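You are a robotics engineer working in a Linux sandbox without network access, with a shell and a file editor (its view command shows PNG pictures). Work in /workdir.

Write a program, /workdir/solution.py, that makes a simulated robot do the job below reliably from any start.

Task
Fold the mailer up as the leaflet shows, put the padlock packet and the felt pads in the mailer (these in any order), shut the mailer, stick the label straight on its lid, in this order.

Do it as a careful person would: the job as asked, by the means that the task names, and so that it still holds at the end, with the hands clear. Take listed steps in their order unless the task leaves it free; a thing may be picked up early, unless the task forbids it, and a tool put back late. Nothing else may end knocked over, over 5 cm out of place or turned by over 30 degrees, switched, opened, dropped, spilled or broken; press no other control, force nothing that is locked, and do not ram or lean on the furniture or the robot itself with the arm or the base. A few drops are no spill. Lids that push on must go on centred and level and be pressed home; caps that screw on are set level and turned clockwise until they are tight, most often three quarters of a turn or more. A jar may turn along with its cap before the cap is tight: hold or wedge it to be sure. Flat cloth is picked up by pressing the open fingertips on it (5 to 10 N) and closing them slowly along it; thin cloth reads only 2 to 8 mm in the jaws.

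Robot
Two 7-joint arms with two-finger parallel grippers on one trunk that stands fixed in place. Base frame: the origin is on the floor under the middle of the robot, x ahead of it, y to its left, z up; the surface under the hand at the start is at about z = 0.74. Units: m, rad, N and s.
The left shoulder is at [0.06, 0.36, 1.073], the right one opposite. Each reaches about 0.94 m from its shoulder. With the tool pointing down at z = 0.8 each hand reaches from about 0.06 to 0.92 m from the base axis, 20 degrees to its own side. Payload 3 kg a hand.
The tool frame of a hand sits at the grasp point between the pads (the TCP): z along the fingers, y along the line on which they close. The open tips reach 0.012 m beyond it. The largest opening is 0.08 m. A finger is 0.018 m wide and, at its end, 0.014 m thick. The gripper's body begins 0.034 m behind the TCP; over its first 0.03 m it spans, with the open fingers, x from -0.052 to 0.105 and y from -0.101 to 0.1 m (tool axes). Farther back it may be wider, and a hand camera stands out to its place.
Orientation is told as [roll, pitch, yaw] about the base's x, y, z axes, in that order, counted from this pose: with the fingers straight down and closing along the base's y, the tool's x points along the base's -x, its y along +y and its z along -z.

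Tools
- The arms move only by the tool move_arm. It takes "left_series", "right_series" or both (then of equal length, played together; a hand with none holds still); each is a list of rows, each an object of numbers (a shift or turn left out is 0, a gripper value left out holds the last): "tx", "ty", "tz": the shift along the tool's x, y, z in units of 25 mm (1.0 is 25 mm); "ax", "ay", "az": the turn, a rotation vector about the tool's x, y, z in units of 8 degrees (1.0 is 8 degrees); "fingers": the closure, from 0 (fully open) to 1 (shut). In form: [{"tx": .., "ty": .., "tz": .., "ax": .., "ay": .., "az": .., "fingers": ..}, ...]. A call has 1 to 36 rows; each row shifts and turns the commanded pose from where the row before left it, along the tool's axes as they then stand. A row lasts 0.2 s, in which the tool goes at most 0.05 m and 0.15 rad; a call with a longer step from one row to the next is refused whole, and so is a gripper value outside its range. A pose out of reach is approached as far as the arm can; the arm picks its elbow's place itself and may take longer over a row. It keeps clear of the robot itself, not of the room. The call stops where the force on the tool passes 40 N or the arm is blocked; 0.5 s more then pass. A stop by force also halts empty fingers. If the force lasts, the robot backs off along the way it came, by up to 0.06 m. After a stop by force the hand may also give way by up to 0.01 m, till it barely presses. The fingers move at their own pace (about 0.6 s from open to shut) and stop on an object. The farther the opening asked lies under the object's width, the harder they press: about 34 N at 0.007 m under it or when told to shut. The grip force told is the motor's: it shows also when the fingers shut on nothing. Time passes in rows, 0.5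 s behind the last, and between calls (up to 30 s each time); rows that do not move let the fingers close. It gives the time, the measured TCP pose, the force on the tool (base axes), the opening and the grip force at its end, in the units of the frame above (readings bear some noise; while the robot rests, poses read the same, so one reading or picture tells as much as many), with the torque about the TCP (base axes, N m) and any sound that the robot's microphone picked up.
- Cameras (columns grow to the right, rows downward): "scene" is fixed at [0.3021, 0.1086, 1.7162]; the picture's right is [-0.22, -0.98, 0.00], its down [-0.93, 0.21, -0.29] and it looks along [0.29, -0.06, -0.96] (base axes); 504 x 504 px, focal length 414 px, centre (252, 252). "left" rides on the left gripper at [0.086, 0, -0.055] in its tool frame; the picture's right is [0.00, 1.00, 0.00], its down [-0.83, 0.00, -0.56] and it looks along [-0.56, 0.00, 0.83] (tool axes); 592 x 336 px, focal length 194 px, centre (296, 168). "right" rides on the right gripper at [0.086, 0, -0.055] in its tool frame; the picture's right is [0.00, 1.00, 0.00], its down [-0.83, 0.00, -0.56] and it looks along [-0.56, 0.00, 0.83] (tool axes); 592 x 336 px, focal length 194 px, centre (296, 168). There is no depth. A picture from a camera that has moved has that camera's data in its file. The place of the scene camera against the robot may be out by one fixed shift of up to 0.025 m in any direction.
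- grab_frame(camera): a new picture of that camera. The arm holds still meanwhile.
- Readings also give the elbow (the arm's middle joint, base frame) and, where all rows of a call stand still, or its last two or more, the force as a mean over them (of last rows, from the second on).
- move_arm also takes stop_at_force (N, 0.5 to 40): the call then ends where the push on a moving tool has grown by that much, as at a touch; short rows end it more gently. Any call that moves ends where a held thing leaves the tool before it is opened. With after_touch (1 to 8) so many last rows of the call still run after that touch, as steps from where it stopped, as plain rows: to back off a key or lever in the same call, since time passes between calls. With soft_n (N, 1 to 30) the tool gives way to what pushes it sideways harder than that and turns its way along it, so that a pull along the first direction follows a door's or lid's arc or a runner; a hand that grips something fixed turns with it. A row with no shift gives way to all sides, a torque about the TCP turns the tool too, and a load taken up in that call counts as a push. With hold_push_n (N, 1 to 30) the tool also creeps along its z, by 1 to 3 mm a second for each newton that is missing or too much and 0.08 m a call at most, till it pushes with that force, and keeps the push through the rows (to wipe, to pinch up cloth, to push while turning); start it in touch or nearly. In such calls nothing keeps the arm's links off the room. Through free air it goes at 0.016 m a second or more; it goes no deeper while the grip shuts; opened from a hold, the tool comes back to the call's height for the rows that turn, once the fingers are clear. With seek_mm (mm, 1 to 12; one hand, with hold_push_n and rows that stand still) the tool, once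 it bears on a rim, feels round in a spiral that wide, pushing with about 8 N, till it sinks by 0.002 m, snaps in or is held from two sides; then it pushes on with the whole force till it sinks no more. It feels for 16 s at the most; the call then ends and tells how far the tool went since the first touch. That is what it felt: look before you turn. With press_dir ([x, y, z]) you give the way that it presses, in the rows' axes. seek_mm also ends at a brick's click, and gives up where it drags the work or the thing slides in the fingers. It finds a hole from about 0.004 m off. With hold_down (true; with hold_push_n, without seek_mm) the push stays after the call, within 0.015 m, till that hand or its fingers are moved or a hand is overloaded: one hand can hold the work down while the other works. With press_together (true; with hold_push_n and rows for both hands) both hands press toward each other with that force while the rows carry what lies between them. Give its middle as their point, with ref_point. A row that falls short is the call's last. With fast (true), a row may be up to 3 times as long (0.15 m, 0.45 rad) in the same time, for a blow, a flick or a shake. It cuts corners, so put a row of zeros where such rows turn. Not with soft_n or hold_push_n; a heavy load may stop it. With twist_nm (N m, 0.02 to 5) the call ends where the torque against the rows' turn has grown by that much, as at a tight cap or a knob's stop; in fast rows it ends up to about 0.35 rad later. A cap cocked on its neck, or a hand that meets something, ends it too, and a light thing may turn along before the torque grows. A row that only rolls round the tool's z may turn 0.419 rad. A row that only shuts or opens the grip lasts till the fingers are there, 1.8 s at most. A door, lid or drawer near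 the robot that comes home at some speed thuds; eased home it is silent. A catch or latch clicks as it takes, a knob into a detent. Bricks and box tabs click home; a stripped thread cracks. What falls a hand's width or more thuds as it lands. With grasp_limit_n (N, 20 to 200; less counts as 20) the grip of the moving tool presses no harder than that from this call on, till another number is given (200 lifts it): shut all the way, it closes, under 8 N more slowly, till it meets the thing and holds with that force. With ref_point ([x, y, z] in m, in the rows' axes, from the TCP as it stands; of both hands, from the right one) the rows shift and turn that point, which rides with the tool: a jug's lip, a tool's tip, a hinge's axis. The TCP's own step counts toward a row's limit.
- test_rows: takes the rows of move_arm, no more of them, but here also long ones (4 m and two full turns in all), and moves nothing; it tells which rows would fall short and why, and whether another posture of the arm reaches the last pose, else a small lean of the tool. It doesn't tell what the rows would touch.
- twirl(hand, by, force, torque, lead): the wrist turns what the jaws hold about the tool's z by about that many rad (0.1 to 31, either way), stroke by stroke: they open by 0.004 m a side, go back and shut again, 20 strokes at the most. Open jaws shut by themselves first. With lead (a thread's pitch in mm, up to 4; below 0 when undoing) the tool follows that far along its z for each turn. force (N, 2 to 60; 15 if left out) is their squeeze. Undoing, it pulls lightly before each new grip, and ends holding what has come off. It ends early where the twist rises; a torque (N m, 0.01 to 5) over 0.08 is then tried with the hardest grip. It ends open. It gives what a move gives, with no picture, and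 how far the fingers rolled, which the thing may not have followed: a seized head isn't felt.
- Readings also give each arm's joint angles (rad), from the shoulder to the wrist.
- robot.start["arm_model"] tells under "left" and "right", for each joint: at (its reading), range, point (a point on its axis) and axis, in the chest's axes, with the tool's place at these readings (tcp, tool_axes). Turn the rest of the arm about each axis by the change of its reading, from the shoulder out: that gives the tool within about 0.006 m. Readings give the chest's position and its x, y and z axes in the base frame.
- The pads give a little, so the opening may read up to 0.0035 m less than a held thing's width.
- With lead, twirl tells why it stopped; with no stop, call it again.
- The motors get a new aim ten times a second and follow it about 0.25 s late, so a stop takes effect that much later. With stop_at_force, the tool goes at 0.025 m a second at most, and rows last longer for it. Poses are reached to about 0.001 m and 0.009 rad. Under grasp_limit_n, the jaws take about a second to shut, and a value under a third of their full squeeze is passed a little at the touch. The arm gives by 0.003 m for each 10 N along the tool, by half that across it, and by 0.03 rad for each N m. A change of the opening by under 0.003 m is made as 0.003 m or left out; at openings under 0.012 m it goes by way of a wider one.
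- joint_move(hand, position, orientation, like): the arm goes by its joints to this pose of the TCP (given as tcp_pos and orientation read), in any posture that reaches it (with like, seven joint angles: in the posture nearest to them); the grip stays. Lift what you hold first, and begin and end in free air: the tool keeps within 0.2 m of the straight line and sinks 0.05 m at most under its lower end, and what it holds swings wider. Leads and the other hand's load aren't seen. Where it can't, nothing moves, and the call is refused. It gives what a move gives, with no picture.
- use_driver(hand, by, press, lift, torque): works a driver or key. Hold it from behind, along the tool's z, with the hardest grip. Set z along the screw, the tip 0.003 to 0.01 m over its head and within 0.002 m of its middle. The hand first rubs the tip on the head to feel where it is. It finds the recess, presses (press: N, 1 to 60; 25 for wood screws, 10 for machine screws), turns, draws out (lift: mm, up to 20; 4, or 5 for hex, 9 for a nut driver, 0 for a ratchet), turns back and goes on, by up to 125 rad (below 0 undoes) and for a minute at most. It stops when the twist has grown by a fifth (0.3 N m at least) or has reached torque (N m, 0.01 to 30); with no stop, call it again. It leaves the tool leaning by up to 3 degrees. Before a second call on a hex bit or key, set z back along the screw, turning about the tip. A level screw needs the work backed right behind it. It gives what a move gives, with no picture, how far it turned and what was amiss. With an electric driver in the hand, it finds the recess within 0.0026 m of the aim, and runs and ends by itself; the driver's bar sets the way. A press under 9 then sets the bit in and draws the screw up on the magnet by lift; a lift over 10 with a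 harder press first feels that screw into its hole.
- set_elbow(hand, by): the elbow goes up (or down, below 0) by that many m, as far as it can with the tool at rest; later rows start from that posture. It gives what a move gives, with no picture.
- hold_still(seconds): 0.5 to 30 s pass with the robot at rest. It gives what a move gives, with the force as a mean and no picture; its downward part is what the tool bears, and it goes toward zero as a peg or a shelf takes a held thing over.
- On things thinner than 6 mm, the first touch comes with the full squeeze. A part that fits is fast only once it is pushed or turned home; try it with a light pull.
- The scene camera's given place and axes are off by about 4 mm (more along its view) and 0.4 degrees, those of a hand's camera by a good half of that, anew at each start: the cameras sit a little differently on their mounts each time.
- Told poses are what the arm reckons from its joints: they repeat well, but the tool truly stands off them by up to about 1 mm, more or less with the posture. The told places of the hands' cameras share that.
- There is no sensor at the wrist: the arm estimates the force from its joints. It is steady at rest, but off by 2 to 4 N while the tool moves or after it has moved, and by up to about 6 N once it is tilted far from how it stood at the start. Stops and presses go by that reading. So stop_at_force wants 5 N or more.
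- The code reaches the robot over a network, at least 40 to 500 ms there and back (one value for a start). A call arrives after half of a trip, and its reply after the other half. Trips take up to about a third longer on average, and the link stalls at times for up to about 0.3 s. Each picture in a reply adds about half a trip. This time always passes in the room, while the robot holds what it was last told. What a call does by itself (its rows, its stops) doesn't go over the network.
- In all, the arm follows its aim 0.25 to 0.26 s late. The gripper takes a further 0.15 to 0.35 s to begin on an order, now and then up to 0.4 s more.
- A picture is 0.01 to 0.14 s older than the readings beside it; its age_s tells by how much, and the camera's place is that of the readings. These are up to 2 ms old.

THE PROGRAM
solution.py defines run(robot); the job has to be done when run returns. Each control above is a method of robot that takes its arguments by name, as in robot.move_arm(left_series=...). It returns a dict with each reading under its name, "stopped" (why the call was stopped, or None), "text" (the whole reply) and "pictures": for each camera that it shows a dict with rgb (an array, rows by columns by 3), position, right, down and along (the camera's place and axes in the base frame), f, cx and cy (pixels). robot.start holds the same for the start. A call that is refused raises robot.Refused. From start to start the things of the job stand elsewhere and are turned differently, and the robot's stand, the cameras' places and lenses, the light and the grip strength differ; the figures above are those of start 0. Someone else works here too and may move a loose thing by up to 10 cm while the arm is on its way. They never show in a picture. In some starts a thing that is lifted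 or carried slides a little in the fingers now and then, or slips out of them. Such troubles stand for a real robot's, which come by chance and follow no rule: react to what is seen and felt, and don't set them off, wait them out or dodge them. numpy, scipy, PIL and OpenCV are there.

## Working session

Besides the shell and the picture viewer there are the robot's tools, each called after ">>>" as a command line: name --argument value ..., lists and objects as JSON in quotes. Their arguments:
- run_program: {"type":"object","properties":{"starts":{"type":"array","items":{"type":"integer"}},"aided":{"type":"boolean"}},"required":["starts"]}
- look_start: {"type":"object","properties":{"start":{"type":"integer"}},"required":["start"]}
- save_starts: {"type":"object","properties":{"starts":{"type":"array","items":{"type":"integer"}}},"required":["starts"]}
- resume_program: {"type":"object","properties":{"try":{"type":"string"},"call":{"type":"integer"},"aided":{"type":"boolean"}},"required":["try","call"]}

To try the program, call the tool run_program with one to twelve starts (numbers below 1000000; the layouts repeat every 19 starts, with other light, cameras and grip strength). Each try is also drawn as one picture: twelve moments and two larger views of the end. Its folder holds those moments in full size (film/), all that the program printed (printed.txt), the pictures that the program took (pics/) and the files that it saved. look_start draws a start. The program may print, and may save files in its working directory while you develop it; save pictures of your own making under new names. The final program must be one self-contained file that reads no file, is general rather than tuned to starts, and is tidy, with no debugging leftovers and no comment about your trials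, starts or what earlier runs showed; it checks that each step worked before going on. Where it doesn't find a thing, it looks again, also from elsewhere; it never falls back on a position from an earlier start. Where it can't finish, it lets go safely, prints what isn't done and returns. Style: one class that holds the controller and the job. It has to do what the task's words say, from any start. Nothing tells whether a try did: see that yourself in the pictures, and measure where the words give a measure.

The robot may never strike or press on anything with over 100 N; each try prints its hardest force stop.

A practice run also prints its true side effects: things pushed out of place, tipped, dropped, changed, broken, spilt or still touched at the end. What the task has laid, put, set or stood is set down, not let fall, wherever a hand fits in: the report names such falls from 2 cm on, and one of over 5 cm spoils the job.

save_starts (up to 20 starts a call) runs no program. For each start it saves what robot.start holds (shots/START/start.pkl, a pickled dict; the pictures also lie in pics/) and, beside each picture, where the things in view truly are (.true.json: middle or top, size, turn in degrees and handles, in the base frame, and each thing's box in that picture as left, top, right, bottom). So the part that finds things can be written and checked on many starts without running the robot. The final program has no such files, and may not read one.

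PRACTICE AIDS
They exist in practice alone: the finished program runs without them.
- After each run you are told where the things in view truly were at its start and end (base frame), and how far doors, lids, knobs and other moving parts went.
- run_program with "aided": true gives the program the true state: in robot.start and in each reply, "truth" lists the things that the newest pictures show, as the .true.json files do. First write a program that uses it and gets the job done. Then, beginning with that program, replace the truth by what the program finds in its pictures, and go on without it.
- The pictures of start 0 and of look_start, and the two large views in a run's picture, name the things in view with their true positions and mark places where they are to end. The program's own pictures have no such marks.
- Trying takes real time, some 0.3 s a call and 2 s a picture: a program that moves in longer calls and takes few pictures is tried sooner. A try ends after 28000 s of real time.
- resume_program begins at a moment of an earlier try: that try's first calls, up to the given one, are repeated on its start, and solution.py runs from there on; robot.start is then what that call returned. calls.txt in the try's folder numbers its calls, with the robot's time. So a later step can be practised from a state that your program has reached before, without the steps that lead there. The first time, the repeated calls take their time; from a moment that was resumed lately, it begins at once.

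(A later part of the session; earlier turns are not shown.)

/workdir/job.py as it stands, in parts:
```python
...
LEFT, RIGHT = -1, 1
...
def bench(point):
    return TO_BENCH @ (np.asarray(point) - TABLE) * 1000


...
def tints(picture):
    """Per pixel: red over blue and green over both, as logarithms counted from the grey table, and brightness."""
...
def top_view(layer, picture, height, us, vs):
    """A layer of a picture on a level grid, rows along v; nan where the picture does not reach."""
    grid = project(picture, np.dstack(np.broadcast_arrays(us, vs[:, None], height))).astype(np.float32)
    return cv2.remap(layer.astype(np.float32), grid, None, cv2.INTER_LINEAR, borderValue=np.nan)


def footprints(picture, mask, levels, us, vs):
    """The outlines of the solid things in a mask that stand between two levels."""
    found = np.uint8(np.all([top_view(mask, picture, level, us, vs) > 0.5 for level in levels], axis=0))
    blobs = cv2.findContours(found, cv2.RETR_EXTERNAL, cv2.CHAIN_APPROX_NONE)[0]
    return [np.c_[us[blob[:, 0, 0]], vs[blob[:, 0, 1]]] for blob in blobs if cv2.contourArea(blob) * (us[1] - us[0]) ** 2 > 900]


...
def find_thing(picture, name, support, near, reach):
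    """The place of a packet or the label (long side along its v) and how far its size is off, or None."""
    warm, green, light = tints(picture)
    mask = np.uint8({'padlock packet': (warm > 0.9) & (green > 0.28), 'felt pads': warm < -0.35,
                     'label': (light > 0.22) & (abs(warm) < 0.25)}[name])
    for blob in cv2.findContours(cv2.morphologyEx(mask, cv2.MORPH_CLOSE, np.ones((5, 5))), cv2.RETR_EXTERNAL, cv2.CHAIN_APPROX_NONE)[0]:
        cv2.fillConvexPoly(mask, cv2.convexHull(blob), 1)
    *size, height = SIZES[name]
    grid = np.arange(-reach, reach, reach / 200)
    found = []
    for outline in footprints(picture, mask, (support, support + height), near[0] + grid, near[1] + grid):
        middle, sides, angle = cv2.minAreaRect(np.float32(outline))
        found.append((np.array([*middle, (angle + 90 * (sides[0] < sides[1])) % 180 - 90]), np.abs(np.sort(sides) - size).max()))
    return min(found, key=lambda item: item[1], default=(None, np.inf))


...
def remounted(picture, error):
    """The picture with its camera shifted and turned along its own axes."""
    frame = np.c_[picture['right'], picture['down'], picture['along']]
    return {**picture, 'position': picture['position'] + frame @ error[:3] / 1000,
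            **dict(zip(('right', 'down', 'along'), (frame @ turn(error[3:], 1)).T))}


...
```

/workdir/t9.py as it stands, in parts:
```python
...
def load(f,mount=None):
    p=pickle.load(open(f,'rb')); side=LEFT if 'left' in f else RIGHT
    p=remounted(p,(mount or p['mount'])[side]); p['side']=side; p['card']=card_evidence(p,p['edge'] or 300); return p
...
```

```bash
cd /workdir && cut -c1-330 runs/042_start0/full.txt | awk '/== fold_walls/{f=1} /== fold_sides/{f=0} f' | sed 's/~//g' | awk '/^ +[a-zA-Z]+=/{printf " >>%s\n",substr($0,8);next}{print}' | cut -c1-250 | awk '/== roll_inner_wall/{n++} n>=1' | head -110
```

```text
== roll_inner_wall -> True lFE=90 lIW=87 lWT=93 lOW=90 FW=90 TF=10 LID=-10 BW=87 lBE=90 rFE=-28 box[-8 -1 3|-1] t1: call 121, t=272
122 273.1 fold_sides:618 L[-150 -19 200] g30.2
 >> lFE=90 lIW=87 lWT=93 lOW=90 FW=90 TF=10 LID=-10 BW=87 lBE=90 rFE=-28 box[-8 -1 3|-1] t1
123 275.6 fold_sides:620 R[55 94 270]
 >> lFE=90 lIW=87 lWT=93 lOW=90 FW=90 TF=8 LID=-10 BW=88 lBE=90 rFE=-28 box[-8 -1 1|-1] t0
124 277.5 fold_sides:621 R[229 19 238] e[-1 -1 -2|0]
125 278.6 fold_sides:594 L[-149 -18 279] e[1 2 -1|0] g30.2
 >> lFE=90 lIW=87 lWT=93 lOW=90 FW=90 TF=8 LID=-10 BW=88 lBE=90 rFE=-28 box[-8 -1 1|-1] t0
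127 282.9 fold_sides:594 L[-170 -40 200] g30.2
 >> lFE=90 lIW=87 lWT=93 lOW=90 FW=90 TF=8 LID=-10 BW=88 lBE=90 rFE=-28 box[-8 -1 1|-1] t0
   look@596 moved 8 share 0.89 box [ 28. 452.  -0.] err [ 0.9  0.7 -0.3] LID:-14 TF:12 | lFE=90 lIW=87 lWT=93 lOW=90 FW=90 TF=8 LID=-10 BW=88 lBE=90 rFE=-28 box[-1 -1 1|0] t0
130 287.9 pinch_front_:702 L[-64 -60 53] g2.9/34N {f+/FW 0, f-/FW 0}
 >> lFE=90 lIW=87 lWT=93 lOW=90 FW=90 TF=8 LID=-10 BW=88 lBE=90 rFE=-28 box[-1 -1 2|0] t0
131 288.8 pinch_front_:703 L[-64 -60 53] g2.9/34N {f+/FW 0, f-/FW 0}
== pinch_front_wall lFE=90 lIW=87 lWT=93 lOW=90 FW=90 TF=8 LID=-10 BW=88 lBE=90 rFE=-28 box[-1 -1 2|0] t0: call 131, t=289
132 295.9 drag:440 L[-221 -63 52] g2.9/34N {f+/FW 0, f-/FW 0}
 >> lFE=90 lIW=87 lWT=93 lOW=90 FW=90 TF=8 LID=-10 BW=88 lBE=90 rFE=-28 box[-158 -3 2|0] t0
133 296.8 fold_sides:603 R[395 25 279]
 >> lFE=90 lIW=87 lWT=93 lOW=90 FW=90 TF=8 LID=-10 BW=88 lBE=90 rFE=-28 box[0 -1 2|0] t0
135 300.0 fold_sides:603 R[250 -0 200]
   look@604 moved 2 share 0.91 box [-128.  450.    0.] err [1.8 1.  0. ] FW:90 LID:-14 TF:12 | lFE=90 lIW=87 lWT=93 lOW=90 FW=90 TF=8 LID=-10 BW=88 lBE=90 rFE=-28 box[-2 -1 2|0] t0
137 303.4 fold_ears:719 R[142 80 45] e[2 1 -1|1] F[7 1 1] g49.9 {block/rWG 0}
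 >> lFE=90 lIW=87 lWT=93 lOW=90 rWG=15 FW=90 TF=8 LID=-10 BW=88 lBE=90 rFE=-28 box[-11 6 3|7] t1
138 308.9 fold_ears:720 R[68 3 46] g50.0 {f-/rBE 0} ARMS 3 l7/body
 >> lFE=90 lIW=87 lWT=93 lOW=90 rWG=15 FW=90 rBE=98 TF=8 LID=-10 BW=86 lBE=90 rFE=-28 box[-4 1 3|2] t1
139 310.4 fold_ears:721 R[117 -6 92] g49.9 {block/rWG 0}
 >> lFE=90 lIW=87 lWT=93 lOW=90 rWG=79 FW=90 rBE=53 TF=8 LID=-10 BW=86 lBE=90 rFE=-28 box[-2 -1 2|1] t0
140 313.1 fold_ears:723 R[183 45 48] {body/rWG 0}
 >> lFE=90 lIW=87 lWT=93 lOW=90 rWG=96 FW=90 rBE=52 TF=8 LID=-10 BW=86 lBE=90 rFE=-28 box[-2 0 2|1] t0
141 319.4 fold_ears:724 R[110 33 48] {body/rWG 0, block/rWG 0, link7/rWG 2, f+/rBE 1}
 >> lFE=90 lIW=87 lWT=93 lOW=90 rWG=80 FW=90 rBE=154 TF=8 LID=-10 BW=86 lBE=90 rFE=-28 box[-4 1 2|2] t0
142 320.9 fold_ears:725 R[161 20 48] {body/rWG 0}
 >> lFE=90 lIW=87 lWT=93 lOW=90 rWG=80 FW=90 rBE=88 TF=8 LID=-10 BW=86 lBE=90 rFE=-28 box[-2 -1 2|0] t0
143 323.2 fold_ears:727 R[158 -94 48]
 >> lFE=90 lIW=87 lWT=93 lOW=90 rWG=80 FW=90 rBE=88 TF=8 LID=-10 BW=87 lBE=90 rFE=-28 box[-2 -1 2|0] t0
144 330.7 fold_ears:728 R[115 -28 48] {body/rWG 0, link7/rWG 0, f+/rFE 0}
 >> lFE=90 lIW=87 lWT=92 lOW=90 rWG=80 FW=90 rBE=88 TF=8 LID=-10 BW=87 lBE=90 rFE=151 box[-3 -1 2|1] t0
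145 332.6 fold_ears:729 R[171 -20 99]
 >> lFE=90 lIW=87 lWT=92 lOW=90 rWG=68 FW=90 rBE=88 TF=8 LID=-10 BW=87 lBE=90 rFE=87 box[-2 -1 2|0] t0
== fold_ears lFE=90 lIW=87 lWT=92 lOW=90 rWG=68 FW=90 rBE=88 TF=8 LID=-10 BW=87 lBE=90 rFE=87 box[-2 -1 2|0] t0: call 145, t=333
146 336.3 raise_side_w:745 L[-75 -60 69] g2.9/34N R[270 -36 110]
 >> lFE=90 lIW=87 lWT=92 lOW=90 rWG=68 FW=90 rBE=88 TF=8 LID=-10 BW=87 lBE=90 rFE=87 box[-5 -2 28|0] t9
147 338.0 raise_side_w:747 R[218 -35 61]
 >> lFE=90 lIW=87 lWT=92 lOW=90 rWG=68 FW=90 rBE=88 TF=8 LID=-10 BW=87 rWT=3 rOW=6 rIW=3 lBE=90 rFE=87 box[-5 -2 27|0] t9
148 339.4 raise_side_w:748 L[-65 -60 53] g2.9/34N {f+/FW 0, f-/FW 0} R[193 -36 94] {f+/rIW 0, f-/rIW 0}
 >> lFE=90 lIW=87 lWT=92 lOW=90 rWG=68 FW=90 rBE=88 TF=8 LID=-10 BW=87 rWT=8 rOW=40 rIW=7 lBE=90 rFE=87 box[-2 -1 2|0] t0
149 346.4 raise_side_w:750 R[59 -36 72] {body/rWG 0, f+/rIW 0, f-/rIW 0}
 >> lFE=90 lIW=87 lWT=92 lOW=90 rWG=68 FW=90 rBE=90 TF=8 LID=-10 BW=87 rWT=97 rOW=90 rIW=9 lBE=90 rFE=90 box[-3 -1 1|1] t0
150 348.3 raise_side_w:751 R[142 -36 138]
 >> lFE=90 lIW=87 lWT=92 lOW=90 rWG=118 FW=90 rBE=90 TF=8 LID=-10 BW=87 rWT=76 rOW=82 rIW=4 lBE=90 rFE=89 box[-2 -2 2|0] t0
== raise_side_wall lFE=90 lIW=87 lWT=92 lOW=90 rWG=118 FW=90 rBE=90 TF=8 LID=-10 BW=87 rWT=76 rOW=82 rIW=4 lBE=90 rFE=89 box[-2 -2 2|0] t0: call 150, t=348
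151 352.0 roll_inner_w:757 R[191 -8 112]
 >> lFE=90 lIW=87 lWT=92 lOW=90 rWG=118 FW=90 rBE=88 TF=8 LID=-10 BW=87 rWT=77 rOW=81 rIW=4 lBE=90 rFE=89 box[-2 -2 2|0] t0
152 354.9 roll_inner_w:758 R[98 -8 90] {block/rWG 0, f+/rIW 0}
 >> lFE=90 lIW=87 lWT=92 lOW=90 rWG=98 FW=90 rBE=89 TF=8 LID=-10 BW=87 rWT=81 rOW=83 rIW=5 lBE=90 rFE=89 box[-2 -2 2|0] t0
153 358.6 roll_inner_w:759 R[81 -9 39] g42.1 {body/rWG 1, block/rWG 0, link7/rWG 0, f+/rIW 0}
 >> lFE=90 lIW=87 lWT=92 lOW=90 rWG=98 FW=90 rBE=90 TF=8 LID=-10 BW=87 rWT=99 rOW=90 rIW=43 lBE=90 rFE=90 box[-2 -1 2|0] t0
154 361.4 roll_inner_w:762 R[92 -8 42] e[-2 -0 3|0] F[-5 -2 6] g12.8/12N {body/rWG 0, block/rWG 0, link7/rWG 0, f+/rIW 0, f-/rOW 0, f-/rWT 0}
 >> lFE=90 lIW=87 lWT=92 lOW=90 rWG=98 FW=90 rBE=90 TF=8 LID=-10 BW=87 rWT=69 rOW=90 rIW=108 lBE=90 rFE=90 box[-2 -1 1|0] t0
155 363.5 roll_inner_w:763 R[93 -8 32] e[-1 0 9|0] F[2 -2 20] g11.0/6N {body/rWG 0, body/rOW 2, body/rWT 0, body/rIW 1, block/rWG 0, link7/rWG 0, f+/rFE 2, f+/rIW 0, f-/rFE 2, f-/rOW 0, f-/rWT 0} | heard: click, click
 >> lFE=90 lIW=87 lWT=92 lOW=90 rWG=98 FW=90 rBE=90 TF=8 LID=-10 BW=87 rWT=85 rOW=90 rIW=95 lBE=90 rFE=90 box[-2 -1 1|0] t0
156 364.8 roll_inner_w:765 R[94 -8 32] e[-1 0 6|1] F[-2 -1 12] g23.9 {body/rWG 0, body/rOW 2, body/rWT 0, body/rIW 1, block/rWG 0, link7/rWG 0}
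 >> lFE=90 lIW=87 lWT=92 lOW=90 rWG=98 FW=90 rBE=90 TF=8 LID=-10 BW=87 rWT=89 rOW=90 rIW=90 lBE=90 rFE=90 box[-2 -1 1|0] t0
157 366.1 roll_inner_w:769 R[95 -8 103] g29.9 {block/rWG 0}
 >> lFE=90 lIW=87 lWT=92 lOW=90 rWG=101 FW=90 rBE=90 TF=8 LID=-10 BW=87 rWT=90 rOW=90 rIW=90 lBE=90 rFE=90 box[-3 -1 2|0] t0
== roll_inner_wall -> True lFE=90 lIW=87 lWT=92 lOW=90 rWG=101 FW=90 rBE=90 TF=8 LID=-10 BW=87 rWT=90 rOW=90 rIW=90 lBE=90 rFE=90 box[-3 -1 2|0] t0: call 157, t=366
158 367.6 fold_sides:618 R[151 -20 200] g29.9
 >> lFE=90 lIW=87 lWT=92 lOW=90 rWG=88 FW=90 rBE=90 TF=8 LID=-12 BW=89 rWT=90 rOW=90 rIW=90 lBE=90 rFE=90 box[-2 -1 2|0] t0
159 368.7 fold_sides:622 R[151 -20 280] g29.9
 >> lFE=90 lIW=87 lWT=92 lOW=90 rWG=88 FW=90 rBE=90 TF=8 LID=-12 BW=89 rWT=90 rOW=90 rIW=90 lBE=90 rFE=90 box[-2 -1 2|0] t0
161 378.1 drag:440 L[63 -50 52] g2.9/34N {f+/FW 0, f-/FW 0}
 >> lFE=90 lIW=87 lWT=92 lOW=90 rWG=88 FW=90 rBE=90 TF=8 LID=-12 BW=89 rWT=90 rOW=90 rIW=90 lBE=90 rFE=90 box[125 8 2|0] t0
162 380.6 fold_sides:624 L[-86 -61 110] e[0 -2 2|0] g50.0
 >> lFE=90 lIW=87 lWT=92 lOW=90 rWG=88 FW=90 rBE=90 TF=8 LID=-12 BW=89 rWT=90 rOW=90 rIW=90 lBE=90 rFE=90 box[-3 -2 1|0] t0
```

```bash
cd /workdir && grep -l "LID=8[5-9]\|LID=9[0-9]" runs/*/log.txt runs/*/printed.txt 2>/dev/null; for r in 034 035; do ls -d runs/${r}_*; done; tail -30 $(grep -l "LID=8[5-9]\|LID=9[0-9]" runs/*/log.txt | head -1) | cut -c1-250
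```

```text
runs/034_start11
runs/034_start8
runs/034_start9
runs/035_start12
runs/035_start8
runs/035_start9
```

```bash
cd /workdir && cat t3.py fake.py | head -120; ls start0/pics; python3 - <<'E'
import json,glob
for f in glob.glob('/workdir/shots/0/pics/*scene*.true.json'):
    d=json.load(open(f)); 
    T=d if isinstance(d,list) else d.get('things',d)
    for t in T:
        if any(k in t['name'] for k in ('lid','tuck','leaflet','label')): print(t)
E
```

```text
from fake import *
import sys,warnings; warnings.filterwarnings('ignore')
from t7 import layout,EDGE,things,b
import job
STAGES=os.environ.get('ST','wspcl')
class D(Dry):
    def look(s,*a,**k): return 0
    def picture(s,side): return None
    def gap(s,side): return 46.
    def feel(s,side,depth): s.move({side:[shifted(s.aim[side],w=-min(depth,27))]})
    def lay_packet(s,n,a): Packer.lay_packet(s,n,a); return True
    def watch(s,h):
        for k,Q in dev.hand_parts(s.robot.pose(h),s.robot.g[h]*1000).items():
            for n,O,H in (('feeder',s.around[RIGHT],78),('board',s.around[LEFT],37)):
                Q_=Q[Q[:,2]<H+1]
                if len(Q_):
                    d=np.linalg.norm(Q_[::3,None,:2]-O[None],axis=2).min()
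                    if d<8 and not (s.card==2 and n=='board' and k[0]=='f'): s.near[h[0]+':'+k+'/'+n]=min(s.near.get(h[0]+':'+k+'/'+n,99),d)
        if s.card:
            for c in dev.clearance(s.robot.pose(h),s.robot.g[h]*1000,panel_frames(s.box,s.folds),4):
                k,d=c.split(); k=h[0]+':'+k
                if (k[2]!='f' or s.card>1) and float(d)<2: s.near[k]=min(s.near.get(k,99),float(d))
    def move(s,paths,**kw): Packer.move(s,paths,**kw)
    def play(s,goals,step,options):
        paths=goals[0]; s.robot.watch=s.watch; s.near={}; s.robot.reset(); n=Packer.play(s,goals,step,options); w=s.robot.worst; o=''
        for h in paths:
            if w[HAND[h]][0]<0.06: o+=' %s:q%d'%(HAND[h][0],w[HAND[h]][1])
        if w['arms'][0]<8: o+=' arms %.0f %s/%s'%w['arms']
        if w['short']>1: o+=' SHORT %.0f'%w['short']
        if w['jump']>.6: o+=' jump'
        o+=''.join(' %s %.0f'%kv for kv in s.near.items())
        if o: s.out.append(dev.where()+o)
        return n
def one(s):
    c=D(Fake()); c.folds={}; c.out=[]; c.box,F_,B=layout(s); c.around={LEFT:B,RIGHT:F_}; c.edge=EDGE[s]; T=things(s); c.card=0
    def ft(p,name,sup,near,reach):
        if reach==80: return np.r_[near[:2],0],0
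        t=T['address label' if name=='label' else name]; return np.r_[b(t['centre'])[:2],(t['yaw']+(90 if name=='label' else 0)+90)%180-90],0
    job.find_thing=ft
    if 'w' in STAGES:
        for h in HAND: c.swing(h,ABOVE_CORNER)
        c.fold_walls()
    else:
        c.box=np.array([40,c.edge+97,0.]); c.folds={'back wall':75,'lid':-13,'front wall':90}
        c.swing(LEFT,(250,20,250,10,0,0)); c.swing(RIGHT,(170,70,260,90,0,0))
    if 's' in STAGES: c.fold_sides()
    else:
        c.drag_clear(LEFT, 0, {LEFT: [(235, -140, 190)], RIGHT: [(230, -30, 30), (141, -60, 130)]}); c.out=[]
        c.folds={k:90. for k in PANELS if 'wall' in k or 'ear' in k}; c.folds['lid']=-13
    c.out.append('place:0 %s'%c.box[:2])
    c.card=2
    if 'p' in STAGES: c.pack()
    c.card=0
    if 'c' in STAGES: c.close_mailer()
    else:
        c.folds={k:90. for k in PANELS if k!='base'}
        for h in HAND: c.swing(h,ASIDE)
    c.card=1
    if 'l' in STAGES: c.stick_label()
    return c.out+['time:9999 %.0f'%c.reply['time']]
if __name__=='__main__':
    from multiprocessing import Pool
    S=list(map(int,sys.argv[1:])) or range(19)
    with Pool(2) as p: R=p.map(one,S)
    by={}
    for s,out in zip(S,R):
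        for o in out: k,v=o.split(' ',1); by.setdefault(k,[]).append('%d{%s}'%(s,v))
    for k,v in sorted(by.items(),key=lambda kv:int(kv[0].split(':')[1])): print(k,len(v),' '.join(v)[:int(os.environ.get('W',200))])
"""kinematics-only stand-in for the robot"""
from kin import *
import dev
from job import *
class Refused(Exception): pass
class Fake:
    Refused=Refused
    def __init__(s,q=None):
        s.q={h:np.array(q[h] if q else ST[h+'_joint angles'],float) for h in ('left','right')}; s.g={'left':.08,'right':.08}; s.t=0; s.cmd={}
        for h in s.q: s.cmd[h]=fk(h,s.q[h])[:2]
        s.start={**s.rep(),'arm_model':MODEL}; s.reset()
    def reset(s): s.worst={'left':(9,0),'right':(9,0),'arms':(999,),'short':0,'jump':0}
    def rep(s,text=''):
        r={'time':s.t,'stopped':None,'text':text,'chest position':CHEST}
        for h,q in s.q.items():
            x,T,*_=fk(h,q); r[h+'_tcp_pos']=x; r[h+'_orientation']=Rot.from_matrix(T*[-1,1,-1]).as_euler('xyz'); r[h+'_ft_force']=np.zeros(3); r[h+'_finger_gap']=s.g[h]; r[h+'_joint angles']=q.copy()
        return r
    def pose(s,h):
        x,T,*_=fk(h,s.q[h]); return np.r_[TO_BENCH@(x-TABLE)*1000,Rot.from_matrix(TO_BENCH@T*[1,-1,-1]).as_euler('ZYX',degrees=True)]
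    def check(s):
        for h,q in s.q.items():
            r=np.array(MODEL[h]['range']); m=np.minimum(q-r[:,0],r[:,1]-q); s.worst[h]=min(s.worst[h],(m.min(),m.argmin()+1))
        s.worst['arms']=min(s.worst['arms'],dev.arms_apart(*[dev.arm_spheres(MODEL[h],CHEST,s.q[h],s.pose(h),s.g[h]*1000) for h in s.q]))
    def move_arm(s,**kw):
        n=max(len(kw.get(h+'_series',[])) for h in s.q)
        for i in range(n):
            busy=False
            for h in s.q:
                if h+'_series' not in kw: continue
                row=kw[h+'_series'][i]; x,T=s.cmd[h]
                if 'fingers' in row: s.g[h]=.08*(1-row['fingers'])
                if max(abs(v) for k,v in row.items() if k!='fingers')<1e-6: continue
                busy=True
                x=x+T@np.array([row[a] for a in ('tx','ty','tz')])*.025; T=T@Rot.from_rotvec(np.radians(8)*np.array([row[a] for a in ('ax','ay','az')])).as_matrix()
                s.cmd[h]=x,T; q,e=ik(h,s.q[h],x,T,it=12); s.worst['jump']=max(s.worst['jump'],abs(q-s.q[h]).max()); s.q[h]=q
                s.worst['short']=max(s.worst['short'],np.linalg.norm(e[:3])*1000+np.linalg.norm(e[3:])*100)
                if 'fingers' in row: s.g[h]=.08*(1-row['fingers'])
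            s.t+=.2
            if not busy or (i%2 and i<n-1): continue
            for h in s.q:
                if h+'_series' in kw and getattr(s,'watch',None): s.watch(h)
            s.check()
        s.t+=.8
        return s.rep('click')
    def joint_move(s,hand,position,orientation,like):
        x=np.array(position); T=Rot.from_euler('xyz',orientation).as_matrix()*[-1,1,-1]; like=np.array(like); q=like.copy()
        for i in range(15): q,e=ik(hand,q,x,T,pull=lambda q:.7*(like-q))
        s.q[hand]=q; s.cmd[hand]=x,T; s.t+=3; return s.rep()
    def hold_still(s,seconds): s.t+=seconds; return s.rep()
    def summary(s):
        w=s.worst; o='L %.2f q%d R %.2f q%d'%(*w['left'],*w['right'])+' arms %.0f %s/%s'%w['arms']+(' SHORT %.0f'%w['short'] if w['short']>1 else '')+(' jump %.1f'%w['jump'] if w['jump']>.5 else ''); s.reset(); return o
import sys
000_left.json
000_left.png
000_right.json
000_right.png
000_scene.json
000_scene.png
{'name': 'address label', 'centre': [0.631, -0.258, 0.815], 'size': [0.06, 0.085, 0.0], 'yaw': -68.0, 'tilt': 0, 'foot_top_z': [0.814, 0.816], 'box': [347, 185, 389, 226]}
{'name': 'label feeder', 'centre': [0.668, -0.243, 0.777], 'size': [0.12, 0.118, 0.075], 'yaw': -68.0, 'tilt': 0, 'foot_top_z': [0.74, 0.815], 'box': [318, 163, 389, 232]}
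{'name': 'mailer right lid wing', 'centre': [0.607, -0.126, 0.741], 'handles': [[0.607, -0.152, 0.741]], 'moves': 'turns', 'axis': [-0.88, 0.47, 0.0], 'pivot': [0.616, -0.104, 0.741], 'now': 0.0, 'shut_open': [90.0, 0.0], 'box': [297, 215, 326, 254]}
{'name': 'mailer tuck flap', 'centre': [0.734, -0.068, 0.741], 'handles': [[0.751, -0.077, 0.741]], 'moves': 'turns', 'axis': [-0.47, -0.88, 0.0], 'pivot': [0.709, -0.055, 0.741], 'now': -0.0, 'shut_open': [90.0, 0.0], 'box': [243, 179, 309, 212]}
{'name': 'mailer lid', 'centre': [0.658, -0.028, 0.741], 'moves': 'turns', 'axis': [-0.47, -0.88, 0.0], 'pivot': [0.607, -0.001, 0.741], 'now': -0.0, 'shut_open': [90.0, 0.0], 'box': [229, 196, 308, 255]}
```

```bash
cd /workdir && ls runs | tr '\n' ' '; echo; grep -c "" runs/04[01]*/log.txt; grep -il "shut\|tuck\|TF=[5-9][0-9]" runs/*/log.txt runs/*/printed.txt 2>/dev/null; head -c 1500 runs/041_start0/log.txt
```

```text
002_start14 003_start14 004_start14 005_start14 006_start14 007_start14 008_start14 009_start14 010_start14 011_start14 012_start14 013_start14 014_start14 015_start14 016_start14 017_start14 018_start14 019_start14 020_start14 021_start14 022_start14 023_start14 023_start8 024_start14 025_start14 026_start14 027_start14 028_start14 029_start14 030_start14 031_start14 032_start14 033_start14 034_start11 034_start8 034_start9 035_start12 035_start8 035_start9 036_start12 036_start14 036_start8 036_start9 037_start12 037_start8 037_start9 038_start12 038_start8 038_start9 039_start12 039_start8 039_start9 040_start0 041_start0 042_start0 042_start12 042_start8 
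runs/040_start0/log.txt:42
runs/041_start0/log.txt:76
runs/042_start0/log.txt
runs/002_start14/printed.txt
runs/035_start12/printed.txt
runs/035_start8/printed.txt
35  45.4 f:6 R[1 8 214]
         add[0 33 181|0 t54] box[-340 -4 1|-50] t0
36  47.7 f:7 L[-392 93 250]
         add[-1 33 181|0 t54] box[-340 -4 1|-50] t0
   swing left [-1.1  1.5  1.4  2.1 -1.1  1.2 -1.2] 
38  52.8 f:13 R[1 10 199] e[0 -2 0|0]
         add[1 26 161|0 t66] box[0 0 1|0] t0
39  54.3 f:13 R[-0 10 89]
         add[-0 26 51|0 t67] box[0 0 1|0] t0
   ()  add[-0 26 51|0 t68] box[0 0 1|0] t0
41  56.1 f:15 R[0 10 80]
         add[-0 26 42|0 t66] box[0 0 1|0] t0
   ()  add[-0 26 42|0 t66] box[0 0 1|0] t0
43  58.0 f:15 R[-0 -5 71]
         add[0 18 37|0 t54] box[0 0 1|0] t0
   ()  add[0 18 37|0 t54] box[0 0 1|0] t0
45  60.0 f:15 R[1 -17 55]
         add[0 13 30|0 t37] box[0 0 1|0] t0
   ()  add[1 12 30|0 t37] box[0 0 1|0] t0
47  61.8 f:15 R[0 -23 41]
         add[-0 9 23|0 t25] box[0 0 2|0] t0
   ()  add[-0 9 23|0 t25] box[0 0 1|0] t0
49  63.6 f:15 R[1 -25 29]
         add[0 8 17|0 t2] box[1 0 1|0] t0
   ()  add[0 8 17|0 t2] box[1 0 1|0] t0
51  65.8 f:16 R[1 -16 33] g19.6
         add[0 8 17|0 t0] box[1 -3 2|0] t0
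   ()  add[0 8 17|0 t0] box[1 -3 2|0] t0
53  67.4 f:18 R[0 -24 33] g19.6
         add[1 0 17|0 t0] box[0 -9 2|0] t0
   ()  add[0 1 17|0 t0] box[0 -9 2|0] t0
55  69.0 f:18 R[0 -32 33] g19.6
         add[1 -8 17|0 t0] box[-0 -17 2|0] t0
   ()  add[1 -8 17|0 t0] box[-0 -17 2|0] t0
57  70.9 f:18 R[1 -46 34] g19.6
         add[1 -21 18|-1 t0] box[0 -33 2|0] t0
   ()  add[1 -21 18|-1 t0] box[0 -33 2|0] t0
59  72.3 f:19 R[1 -61 68] g19.6
         add[0 -37 48|-1 t7] 
```

```bash
cd /workdir && ls runs/042_start0/*.pkl | tail -8; cat mont.py t13.py; python3 - <<'E'
import pickle,glob,numpy as np,cv2
from job import *
fs=sorted(glob.glob('runs/042_start0/p*right_L9*.pkl')+glob.glob('runs/042_start0/p*right_L4*.pkl'))
print(fs)
E
```

```text
runs/042_start0/state_255.pkl
runs/042_start0/state_39.pkl
runs/042_start0/state_55.pkl
runs/042_start0/state_69.pkl
runs/042_start0/state_72.pkl
runs/042_start0/state_75.pkl
runs/042_start0/state_80.pkl
runs/042_start0/state_94.pkl
"""montage: mont.py run cols crop|- scale n n n"""
import sys,glob
from PIL import Image,ImageDraw
run,cols,crop,sc=sys.argv[1],int(sys.argv[2]),sys.argv[3],float(sys.argv[4]); A=[]
for n in sys.argv[5:]:
    x=Image.open(glob.glob('/workdir/runs/%s/p%02d_*.png'%(run,int(n)))[0])
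    if crop!='-': x=x.crop(tuple(map(int,crop.split(','))))
    x=x.resize((int(x.width*sc),int(x.height*sc)),Image.LANCZOS); ImageDraw.Draw(x).text((3,3),n,fill=(255,255,0)); A.append(x)
w,h=max(x.width for x in A),max(x.height for x in A); W=Image.new('RGB',(w*cols,h*-(-len(A)//cols)))
for i,x in enumerate(A): W.paste(x,(w*(i%cols),h*(i//cols)))
W.save('/workdir/v/a.png')
from dev import *
import glob
for f in sorted(glob.glob('runs/03[4-9]*/p0[12]_*.pkl')):
    p=pickle.load(open(f,'rb')); T=p['truth']; o=f[5:22]
    for n,tn,sup in (('padlock packet',)*2+(14,),('felt pads',)*2+(14,),('label','address label',75)):
        if tn not in T: continue
        c=bench(T[tn]['centre']); pl,off=find_thing(p,n,sup,c[:2]+30,200)
        o+=' | none' if pl is None else ' | %s %s %.0f off %.0f'%(n[:3],(pl[:2]-c[:2]).round(0),(pl[2]-T[tn]['yaw']-(90 if n=='label' else 0)+90)%180-90,off)
    print(o)
['runs/042_start0/p45_right_L938.pkl', 'runs/042_start0/p46_right_L938.pkl', 'runs/042_start0/p47_right_L938.pkl', 'runs/042_start0/p48_right_L938.pkl']
```

```bash
cd /workdir && python3 - <<'E'
import pickle,glob,numpy as np,cv2
from job import *
from PIL import Image
fs=sorted(glob.glob('runs/042_start0/p*right_L938.pkl'))[:2]
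A=[]
for f in fs:
    p=pickle.load(open(f,'rb')); w,g,l=tints(p)
    A.append(np.hstack([p['rgb'],np.dstack([np.clip((l+0.5)*200,0,255)]*3).astype(np.uint8)]))
Image.fromarray(np.vstack(A).astype(np.uint8)).save('v/a.png')
E
```

```text
(no output)
```

View /workdir/v/a.png

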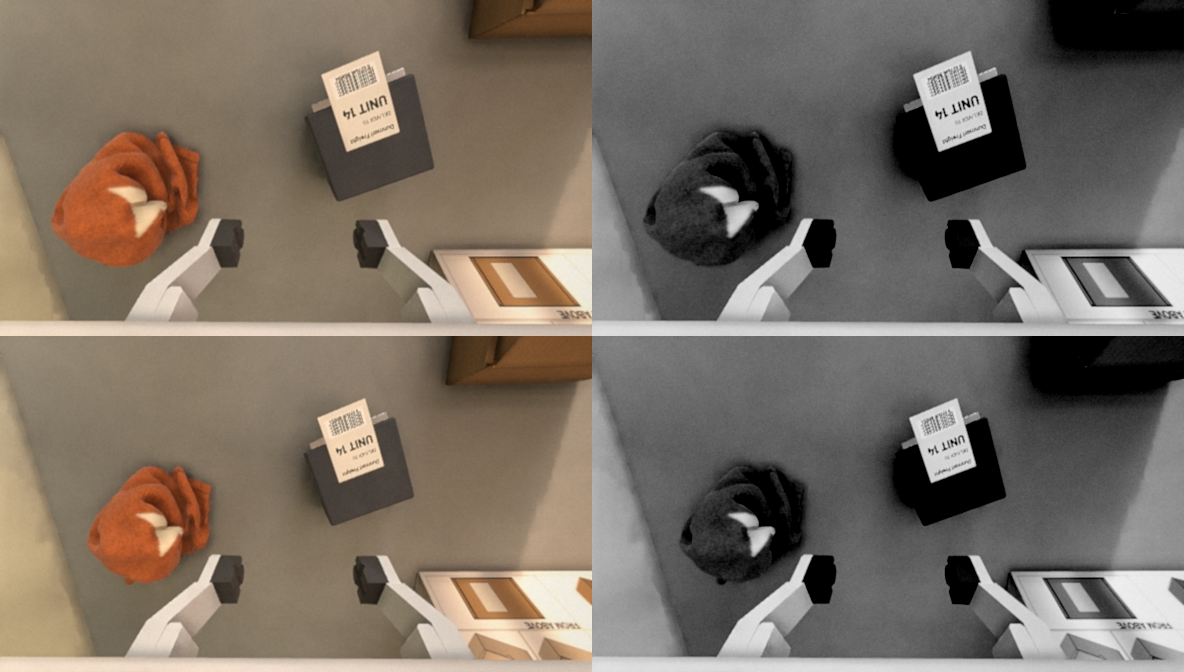

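```bash
cd /workdir && cp job.py job_old5.py && python3 - <<'E'
s=open('job.py').read()
old="""    for blob in cv2.findContours(cv2.morphologyEx(mask, cv2.MORPH_CLOSE, np.ones((5, 5))), cv2.RETR_EXTERNAL, cv2.CHAIN_APPROX_NONE)[0]:
        cv2.fillConvexPoly(mask, cv2.convexHull(blob), 1)
"""
new="""    blobs = outer_contours(cv2.morphologyEx(mask, cv2.MORPH_CLOSE, np.ones((5, 5))))
    if name == 'label':
        mask = cv2.morphologyEx(cv2.drawContours(mask, blobs, -1, 1, cv2.FILLED), cv2.MORPH_OPEN, np.ones((11, 11)))
    else:
        for blob in blobs:
            cv2.fillConvexPoly(mask, cv2.convexHull(blob), 1)
"""
assert old in s; s=s.replace(old,new)
old="""def footprints(picture"""
new="""def outer_contours(mask):
    return cv2.findContours(mask, cv2.RETR_EXTERNAL, cv2.CHAIN_APPROX_NONE)[0]


def footprints(picture"""
s=s.replace(old,new,1)
old="""    blobs = cv2.findContours(found, cv2.RETR_EXTERNAL, cv2.CHAIN_APPROX_NONE)[0]
    return [np.c_[us[blob[:, 0, 0]], vs[blob[:, 0, 1]]] for blob in blobs if cv2.contourArea(blob) * (us[1] - us[0]) ** 2 > 900]
"""
new="""    return [np.c_[us[blob[:, 0, 0]], vs[blob[:, 0, 1]]] for blob in outer_contours(found)
            if cv2.contourArea(blob) * (us[1] - us[0]) ** 2 > 900]
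"""
assert old in s; s=s.replace(old,new)
open('job.py','w').write(s)
E
cat > t14.py <<'E'
from dev import *
import glob
for f in sorted(glob.glob('runs/042_start0/p*right_L938.pkl')+glob.glob('runs/04[01]*/p0[1-6]_right*.pkl')+glob.glob('runs/0[34][2-9]*/p02_*.pkl')):
    p=pickle.load(open(f,'rb')); T=p['truth']; o=f[5:32]
    if 'address label' not in T or 'mount' not in p: continue
    p=remounted(p,p['mount'][RIGHT]); t=T['address label']
    c=bench(t['centre']); pl,off=find_thing(p,'label',75,c[:2]+30,150)
    w,g,l=tints(p); tv=top_view(l,p,75,c[0]+np.arange(-25,25.),c[1]+np.arange(-25,25.))
    o+=' | none' if pl is None else ' | %s %.1f off %.0f'%((pl[:2]-c[:2]).round(1),(pl[2]-t['yaw']-90+90)%180-90,off)
    print(o,'h%.0f'%bench(p['position'])[2],'white %.2f'%np.nanpercentile(tv,85))
E
python3 t14.py
```

```text
037_start12/p02_right_L382. | [-2.  -0.9] 5.4 off 4 h515 white 0.37
037_start8/p02_right_L382.p | [0.3 0.2] -0.8 off 2 h514 white 0.57
037_start9/p02_right_L382.p | [-2.6 -5. ] -0.7 off 3 h514 white 0.53
038_start12/p02_right_L6.pk | [-2.  -0.9] 5.4 off 4 h515 white 0.37
038_start8/p02_right_L6.pkl | [ 0.6 -0.2] -0.4 off 2 h514 white 0.57
038_start9/p02_right_L6.pkl | [-2.5 -4.6] 0.1 off 3 h514 white 0.53
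039_start12/p02_right_L6.pk | [-2.  -0.9] 5.4 off 4 h515 white 0.37
039_start8/p02_right_L6.pkl | [ 0.6 -0.2] -0.4 off 2 h514 white 0.57
039_start9/p02_right_L6.pkl | [-2.5 -4.6] 0.1 off 3 h514 white 0.53
040_start0/p02_right_L6.pkl | [-3.3 -1.9] -9.5 off 6 h515 white 0.55
040_start0/p04_right_L6.pkl | [-1.  -3.6] -1.3 off 5 h305 white 0.55
040_start0/p05_right_L172.p | [-0.8 -0.1] -0.5 off 4 h301 white 0.54
042_start0/p02_right_L6.pkl | [-3.  -2.5] -10.2 off 6 h515 white 0.55
042_start0/p45_right_L938.p | [-2.1 -0.4] -0.0 off 4 h291 white 0.56
042_start0/p46_right_L938.p | [-1.7 -0.2] -0.2 off 4 h332 white 0.57
042_start0/p47_right_L938.p | [-1.1 -0. ] -1.0 off 4 h372 white 0.56
042_start0/p48_right_L938.p | [-1.1  0.1] 0.1 off 3 h412 white 0.56
042_start12/p02_right_L6.pk | [-2.  -0.9] 5.4 off 4 h515 white 0.37
042_start8/p02_right_L6.pkl | [ 0.6 -0.2] -0.4 off 2 h514 white 0.57
```

```bash
cd /workdir && for r in 042_start12 042_start0; do echo "## $r"; cut -c1-330 runs/$r/full.txt | awk '/== fold_walls/{f=1} /== roll_inner_wall/{f=0} f' | sed 's/~//g' | awk '/^ +[a-zA-Z]+=/{printf " >>%s\n",substr($0,8);next}{print}' | cut -c1-200 | awk '/fold_ears:/{g=1} g' | head -48; done
```

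```text
## 042_start12
85 202.1 fold_ears:719 L[-140 79 45] g49.9 {body/lWG 0, block/lWG 1}
 >> rFE=-29 BW=72 LID=-13 FW=90 lFE=-29 box[1 0 1|0] t0
86 207.7 fold_ears:720 L[-67 3 46] g50.1 {f+/lBE 0} ARMS 3 body/l7
 >> lBE=104 rFE=-29 BW=86 LID=-13 FW=90 lFE=-29 box[2 -1 1|0] t0
87 209.3 fold_ears:721 L[-117 -7 90] g49.9
 >> lBE=56 rFE=-29 BW=86 LID=-13 FW=90 lFE=-29 box[2 0 1|0] t0
88 212.2 fold_ears:723 L[-183 45 48]
 >> lBE=56 rFE=-29 BW=86 LID=-13 FW=90 lFE=-29 box[1 0 1|0] t0
89 218.6 fold_ears:724 L[-110 34 48] {f-/lBE 1}
 >> lBE=149 rFE=-29 BW=70 LID=-13 FW=90 lFE=-29 box[1 0 1|0] t0
90 220.2 fold_ears:725 L[-161 20 47] {f-/lBE 1}
 >> lBE=86 rFE=-29 BW=70 LID=-13 FW=90 lFE=-29 box[1 0 1|0] t0
91 222.6 fold_ears:727 L[-156 -95 48]
 >> lBE=86 rFE=-29 BW=69 LID=-13 FW=90 lFE=-29 box[1 0 2|0] t0
92 230.2 fold_ears:728 L[-114 -28 48] {f-/lFE 0}
 >> lBE=85 rFE=-29 BW=69 LID=-13 FW=90 lFE=149 box[2 0 1|0] t0
93 232.2 fold_ears:729 L[-171 -21 98]
 >> lBE=85 rFE=-29 BW=69 LID=-13 FW=90 lFE=86 box[1 0 1|0] t0
== fold_ears lBE=85 rFE=-29 BW=69 LID=-13 FW=90 lFE=86 box[1 0 1|0] t0: call 93, t=232
94 236.0 raise_side_w:745 R[73 -59 68] g2.8/26N L[-270 -35 110]
 >> rIW=3 rWT=4 lBE=85 rOW=2 rFE=-29 BW=69 LID=-13 FW=89 lFE=86 box[3 -1 26|0] t9
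95 237.8 raise_side_w:747 L[-217 -35 61] F[-5 2 1]
 >> lIW=4 lWT=5 rIW=3 rWT=3 lBE=85 lOW=6 rOW=2 rFE=-29 BW=69 LID=-13 FW=89 lFE=86 box[5 0 24|0] t8
96 239.3 raise_side_w:748 R[63 -59 53] e[-1 0 2|0] g3.0/26N {f+/FW 0, f-/FW 0} L[-194 -36 93] {f+/lIW 0, f-/lIW 0}
 >> lIW=8 lWT=8 rIW=3 lBE=85 lOW=40 rFE=-29 BW=68 LID=-13 FW=90 lFE=86 box[1 0 1|0] t0
97 246.4 raise_side_w:750 L[-59 -35 73] e[1 -0 2|0] F[-1 1 8] {f+/lIW 0, f-/lIW 0}
 >> lIW=80 lWT=35 rIW=3 lBE=94 lOW=90 rFE=-29 BW=68 LID=-13 FW=90 lFE=94 box[2 0 1|0] t0
98 248.3 raise_side_w:751 L[-141 -36 138]
 >> lIW=44 lWT=26 rIW=3 lBE=86 lOW=49 rFE=-29 BW=68 LID=-13 FW=90 lFE=87 box[1 0 1|0] t0
== raise_side_wall lIW=44 lWT=26 rIW=3 lBE=86 lOW=49 rFE=-29 BW=68 LID=-13 FW=90 lFE=87 box[1 0 1|0] t0: call 98, t=248
99 251.4 fold_sides:608 R[84 -60 108] g49.9
 >> lIW=44 lWT=26 rIW=3 lBE=86 lOW=49 rFE=-29 BW=68 LID=-13 FW=90 lFE=87 box[1 0 1|0] t0
100 253.7 fold_sides:609 L[-230 20 240] R[230 20 241] g49.9
 >> lIW=44 lWT=26 lBE=86 lOW=49 rFE=-29 BW=68 LID=-13 FW=90 lFE=87 box[1 0 1|0] t0
   look@610 moved 1 share 0.76 box [ 51. 450.  -0.] err [-0.3 -0.3 -0.1] BW:69 FW:90 lIW:42 lOW:49 lWT:26 LID:-15 | lIW=44 lWT=26 lBE=86 lOW=49 rFE=-29 BW=68 LID=-13 FW=90 lFE=87 box[0 0 1|0] t0
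103 260.8 pinch_flap:847 R[45 171 185] g2.8/26N
 >> lIW=43 lWT=26 lBE=85 lOW=49 rFE=-29 BW=67 LID=-10 FW=90 lFE=87 TF=15 box[2 2 5|1] t4
== pinch_flap lIW=43 lWT=26 lBE=85 lOW=49 rFE=-29 BW=67 LID=-10 FW=90 lFE=87 TF=15 box[2 2 5|1] t4: call 103, t=261
104 264.3 stand_lid:854 R[45 84 215] e[-0 0 2|0] g2.8/26N {f+/TF 0, f-/TF 0}
 >> lIW=43 lWT=26 lBE=86 lOW=49 rFE=-29 BW=90 LID=-10 FW=90 lFE=87 TF=6 box[0 2 1|0] t0
== stand_lid lIW=43 lWT=26 lBE=86 lOW=49 rFE=-29 BW=90 LID=-10 FW=90 lFE=87 TF=6 box[0 2 1|0] t0: call 104, t=264
   look@613 moved 52 share 0.67 box [ 42. 485.  19.] err [-9.4 32.9 18.6] BW:90 FW:90 lIW:42 lOW:49 lWT:26 LID:-12 TF:8 | lIW=43 lWT=26 lBE=86 lOW=49 rFE=-29 BW=90 LID=-10 FW=90 lFE=87 TF=6 box[-2 -34
106 269.5 roll_inner_w:757 L[-191 -8 112]
 >> lIW=43 lWT=26 lBE=87 lOW=49 rFE=-29 BW=90 LID=-11 FW=90 lFE=87 TF=6 box[-2 -34 2|-19] t0
107 272.7 roll_inner_w:758 L[-98 -8 90] {f-/lIW 0}
 >> lIW=59 lWT=37 lBE=89 lOW=77 rFE=-29 BW=91 LID=-11 FW=90 lFE=89 TF=6 box[-2 -34 1|-19] t0
108 276.5 roll_inner_w:759 L[-81 -8 38] g42.1 {body/lWT 2, f+/lOW 0, f+/lWT 0, f-/lIW 0}
 >> lIW=97 lWT=54 lBE=89 lOW=88 rFE=-29 BW=91 LID=-11 FW=90 lFE=89 TF=6 box[-0 -34 1|-19] t0
## 042_start0
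86 184.2 fold_ears:719 L[-140 78 45] g49.5 {body/lWG 0}
 >> lFE=-28 FW=90 LID=-9 BW=62 rFE=-28 box[1 -1 2|0] t0
87 189.7 fold_ears:720 L[-68 3 46] g49.7 {f+/lBE 0} ARMS 4 body/l7
 >> lFE=-28 FW=90 LID=-9 BW=77 lBE=103 rFE=-28 box[1 -1 1|0] t0
88 191.3 fold_ears:721 L[-118 -6 91] g49.5
 >> lFE=-28 FW=90 LID=-9 BW=77 lBE=55 rFE=-28 box[1 -1 1|0] t0
89 194.0 fold_ears:723 L[-183 46 49]
 >> lFE=-28 FW=90 LID=-9 BW=77 lBE=61 rFE=-28 box[2 0 1|0] t0
90 200.3 fold_ears:724 L[-110 33 48] {f-/lBE 0}
 >> lFE=-28 FW=90 LID=-9 BW=53 lBE=140 rFE=-28 box[2 0 1|0] t0
91 201.8 fold_ears:725 L[-162 19 48] {f-/lBE 2}
 >> lFE=-28 FW=90 LID=-9 BW=53 lBE=80 rFE=-28 box[2 -1 1|0] t0
92 204.2 fold_ears:727 L[-158 -94 48]
 >> lFE=-28 FW=90 LID=-9 BW=53 lBE=80 rFE=-28 box[1 -1 1|0] t0
93 211.7 fold_ears:728 L[-114 -28 48] F[-2 -0 4] {f-/lFE 1}
 >> lFE=152 FW=90 LID=-9 BW=53 lBE=80 rFE=-28 box[2 -1 1|0] t0
94 213.6 fold_ears:729 L[-172 -21 98]
 >> lFE=87 FW=90 LID=-9 BW=53 lBE=80 rFE=-28 box[1 -1 2|0] t0
== fold_ears lFE=87 FW=90 LID=-9 BW=53 lBE=80 rFE=-28 box[1 -1 2|0] t0: call 94, t=214
95 217.3 raise_side_w:745 R[74 -59 68] g2.9/34N L[-270 -36 110]
 >> lFE=87 FW=89 LID=-9 BW=54 rWT=4 rOW=2 rIW=3 lBE=80 rFE=-28 box[3 0 26|0] t9
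96 218.9 raise_side_w:747 L[-217 -35 61]
 >> lFE=87 lIW=5 lWT=6 lOW=8 FW=87 LID=-9 BW=54 rWT=3 rOW=2 rIW=2 lBE=80 rFE=-28 box[5 -1 23|0] t8
97 220.4 raise_side_w:748 R[65 -59 53] e[-0 0 2|0] F[2 1 4] g2.9/34N {f+/FW 0, f-/FW 0} L[-194 -36 93] {f+/lIW 0, f-/lIW 0}
 >> lFE=87 lIW=8 lWT=9 lOW=40 FW=90 LID=-9 BW=54 rIW=2 lBE=80 rFE=-28 box[1 0 1|0] t0
98 224.5 raise_side_w:750 L[-61 -35 88] F[2 -1 7] {f+/lIW 0, f-/lIW 0} STOP row 17 (left hand): the force on the tool passed its limit at 44 N (t
 >> lFE=90 lIW=77 lWT=10 lOW=90 FW=90 LID=-9 BW=55 rIW=2 lBE=91 rFE=-28 box[3 1 2|0] t0
99 225.4 raise_side_w:750 R[66 -59 53] e[1 0 2|0] F[6 2 6] g2.9/34N {f+/FW 0, f-/FW 0}
 >> lFE=90 lIW=76 lWT=12 lOW=90 FW=90 LID=-9 BW=55 rIW=2 lBE=91 rFE=-28 box[2 0 1|0] t0
100 226.6 raise_side_w:750 L[-60 -33 86] F[-1 1 5] {f+/lIW 0, f-/lIW 0} STOP row 3 (left hand): the force on the tool passed its limit at 47 N (th
 >> lFE=91 lIW=76 lWT=14 lOW=90 FW=90 LID=-9 BW=55 rIW=2 lBE=92 rFE=-28 box[3 1 2|0] t0
101 227.4 raise_side_w:750 R[67 -58 53] e[1 0 2|0] F[5 3 5] g2.9/34N {f+/FW 0, f-/FW 0}
 >> lFE=90 lIW=76 lWT=14 lOW=90 FW=90 LID=-9 BW=56 rIW=2 lBE=92 rFE=-28 box[3 1 1|0] t0
102 228.6 raise_side_w:750 L[-59 -33 85] F[-1 -2 8] {f+/lIW 0, f-/lIW 0} STOP row 3 (left hand): the force on the tool passed its limit at 41 N (th
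 >> lFE=90 lIW=75 lWT=17 lOW=90 FW=89 LID=-9 BW=56 rIW=2 lBE=92 rFE=-28 box[3 1 1|0] t0
103 229.5 raise_side_w:750 R[67 -58 53] e[1 0 2|0] F[5 2 5] g2.9/34N {f+/FW 0, f-/FW 0}
 >> lFE=90 lIW=76 lWT=17 lOW=90 FW=90 LID=-9 BW=56 rIW=2 lBE=92 rFE=-28 box[3 1 1|0] t0
104 232.4 raise_side_w:750 L[-61 -33 79] e[-1 2 9|0] F[-7 0 29] {f+/lIW 0, f-/lIW 0}
 >> lFE=94 lIW=92 lWT=12 lOW=90 FW=90 LID=-9 BW=58 rIW=2 lBE=91 rFE=-28 box[3 1 1|0] t0
105 234.5 raise_side_w:751 L[-143 -35 135] e[-1 0 -3|0]
 >> lFE=87 lIW=49 lWT=11 lOW=50 FW=90 LID=-9 BW=58 rIW=2 lBE=80 rFE=-28 box[-0 -1 2|0] t0
== raise_side_wall lFE=87 lIW=49 lWT=11 lOW=50 FW=90 LID=-9 BW=58 rIW=2 lBE=80 rFE=-28 box[-0 -1 2|0] t0: call 105, t=234
106 237.2 fold_sides:608 R[86 -59 107] g50.6
 >> lFE=87 lIW=49 lWT=11 lOW=50 FW=90 LID=-9 BW=58 lBE=80 rFE=-28 box[-0 -1 1|0] t0
107 239.4 fold_sides:609 L[-231 20 237] e[-1 0 -3|1] R[230 21 240] g50.6
 >> lFE=87 lIW=49 lWT=11 lOW=50 FW=90 LID=-9 BW=58 lBE=80 rFE=-28 box[-0 -1 1|0] t0
   look@610 moved 0 share 0.81 box [ 29. 460.   0.] err [0.6 0.9 0.1] BW:59 FW:91 lIW:39 lOW:50 lWT:21 LID:-11 | lFE=87 lIW=49 lWT=11 lOW=50 FW=90 LID=-9 BW=58 lBE=80 rFE=-28 box[-1 -1 1|-0] t0
110 245.8 pinch_flap:847 R[44 194 169] g2.7/34N
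```

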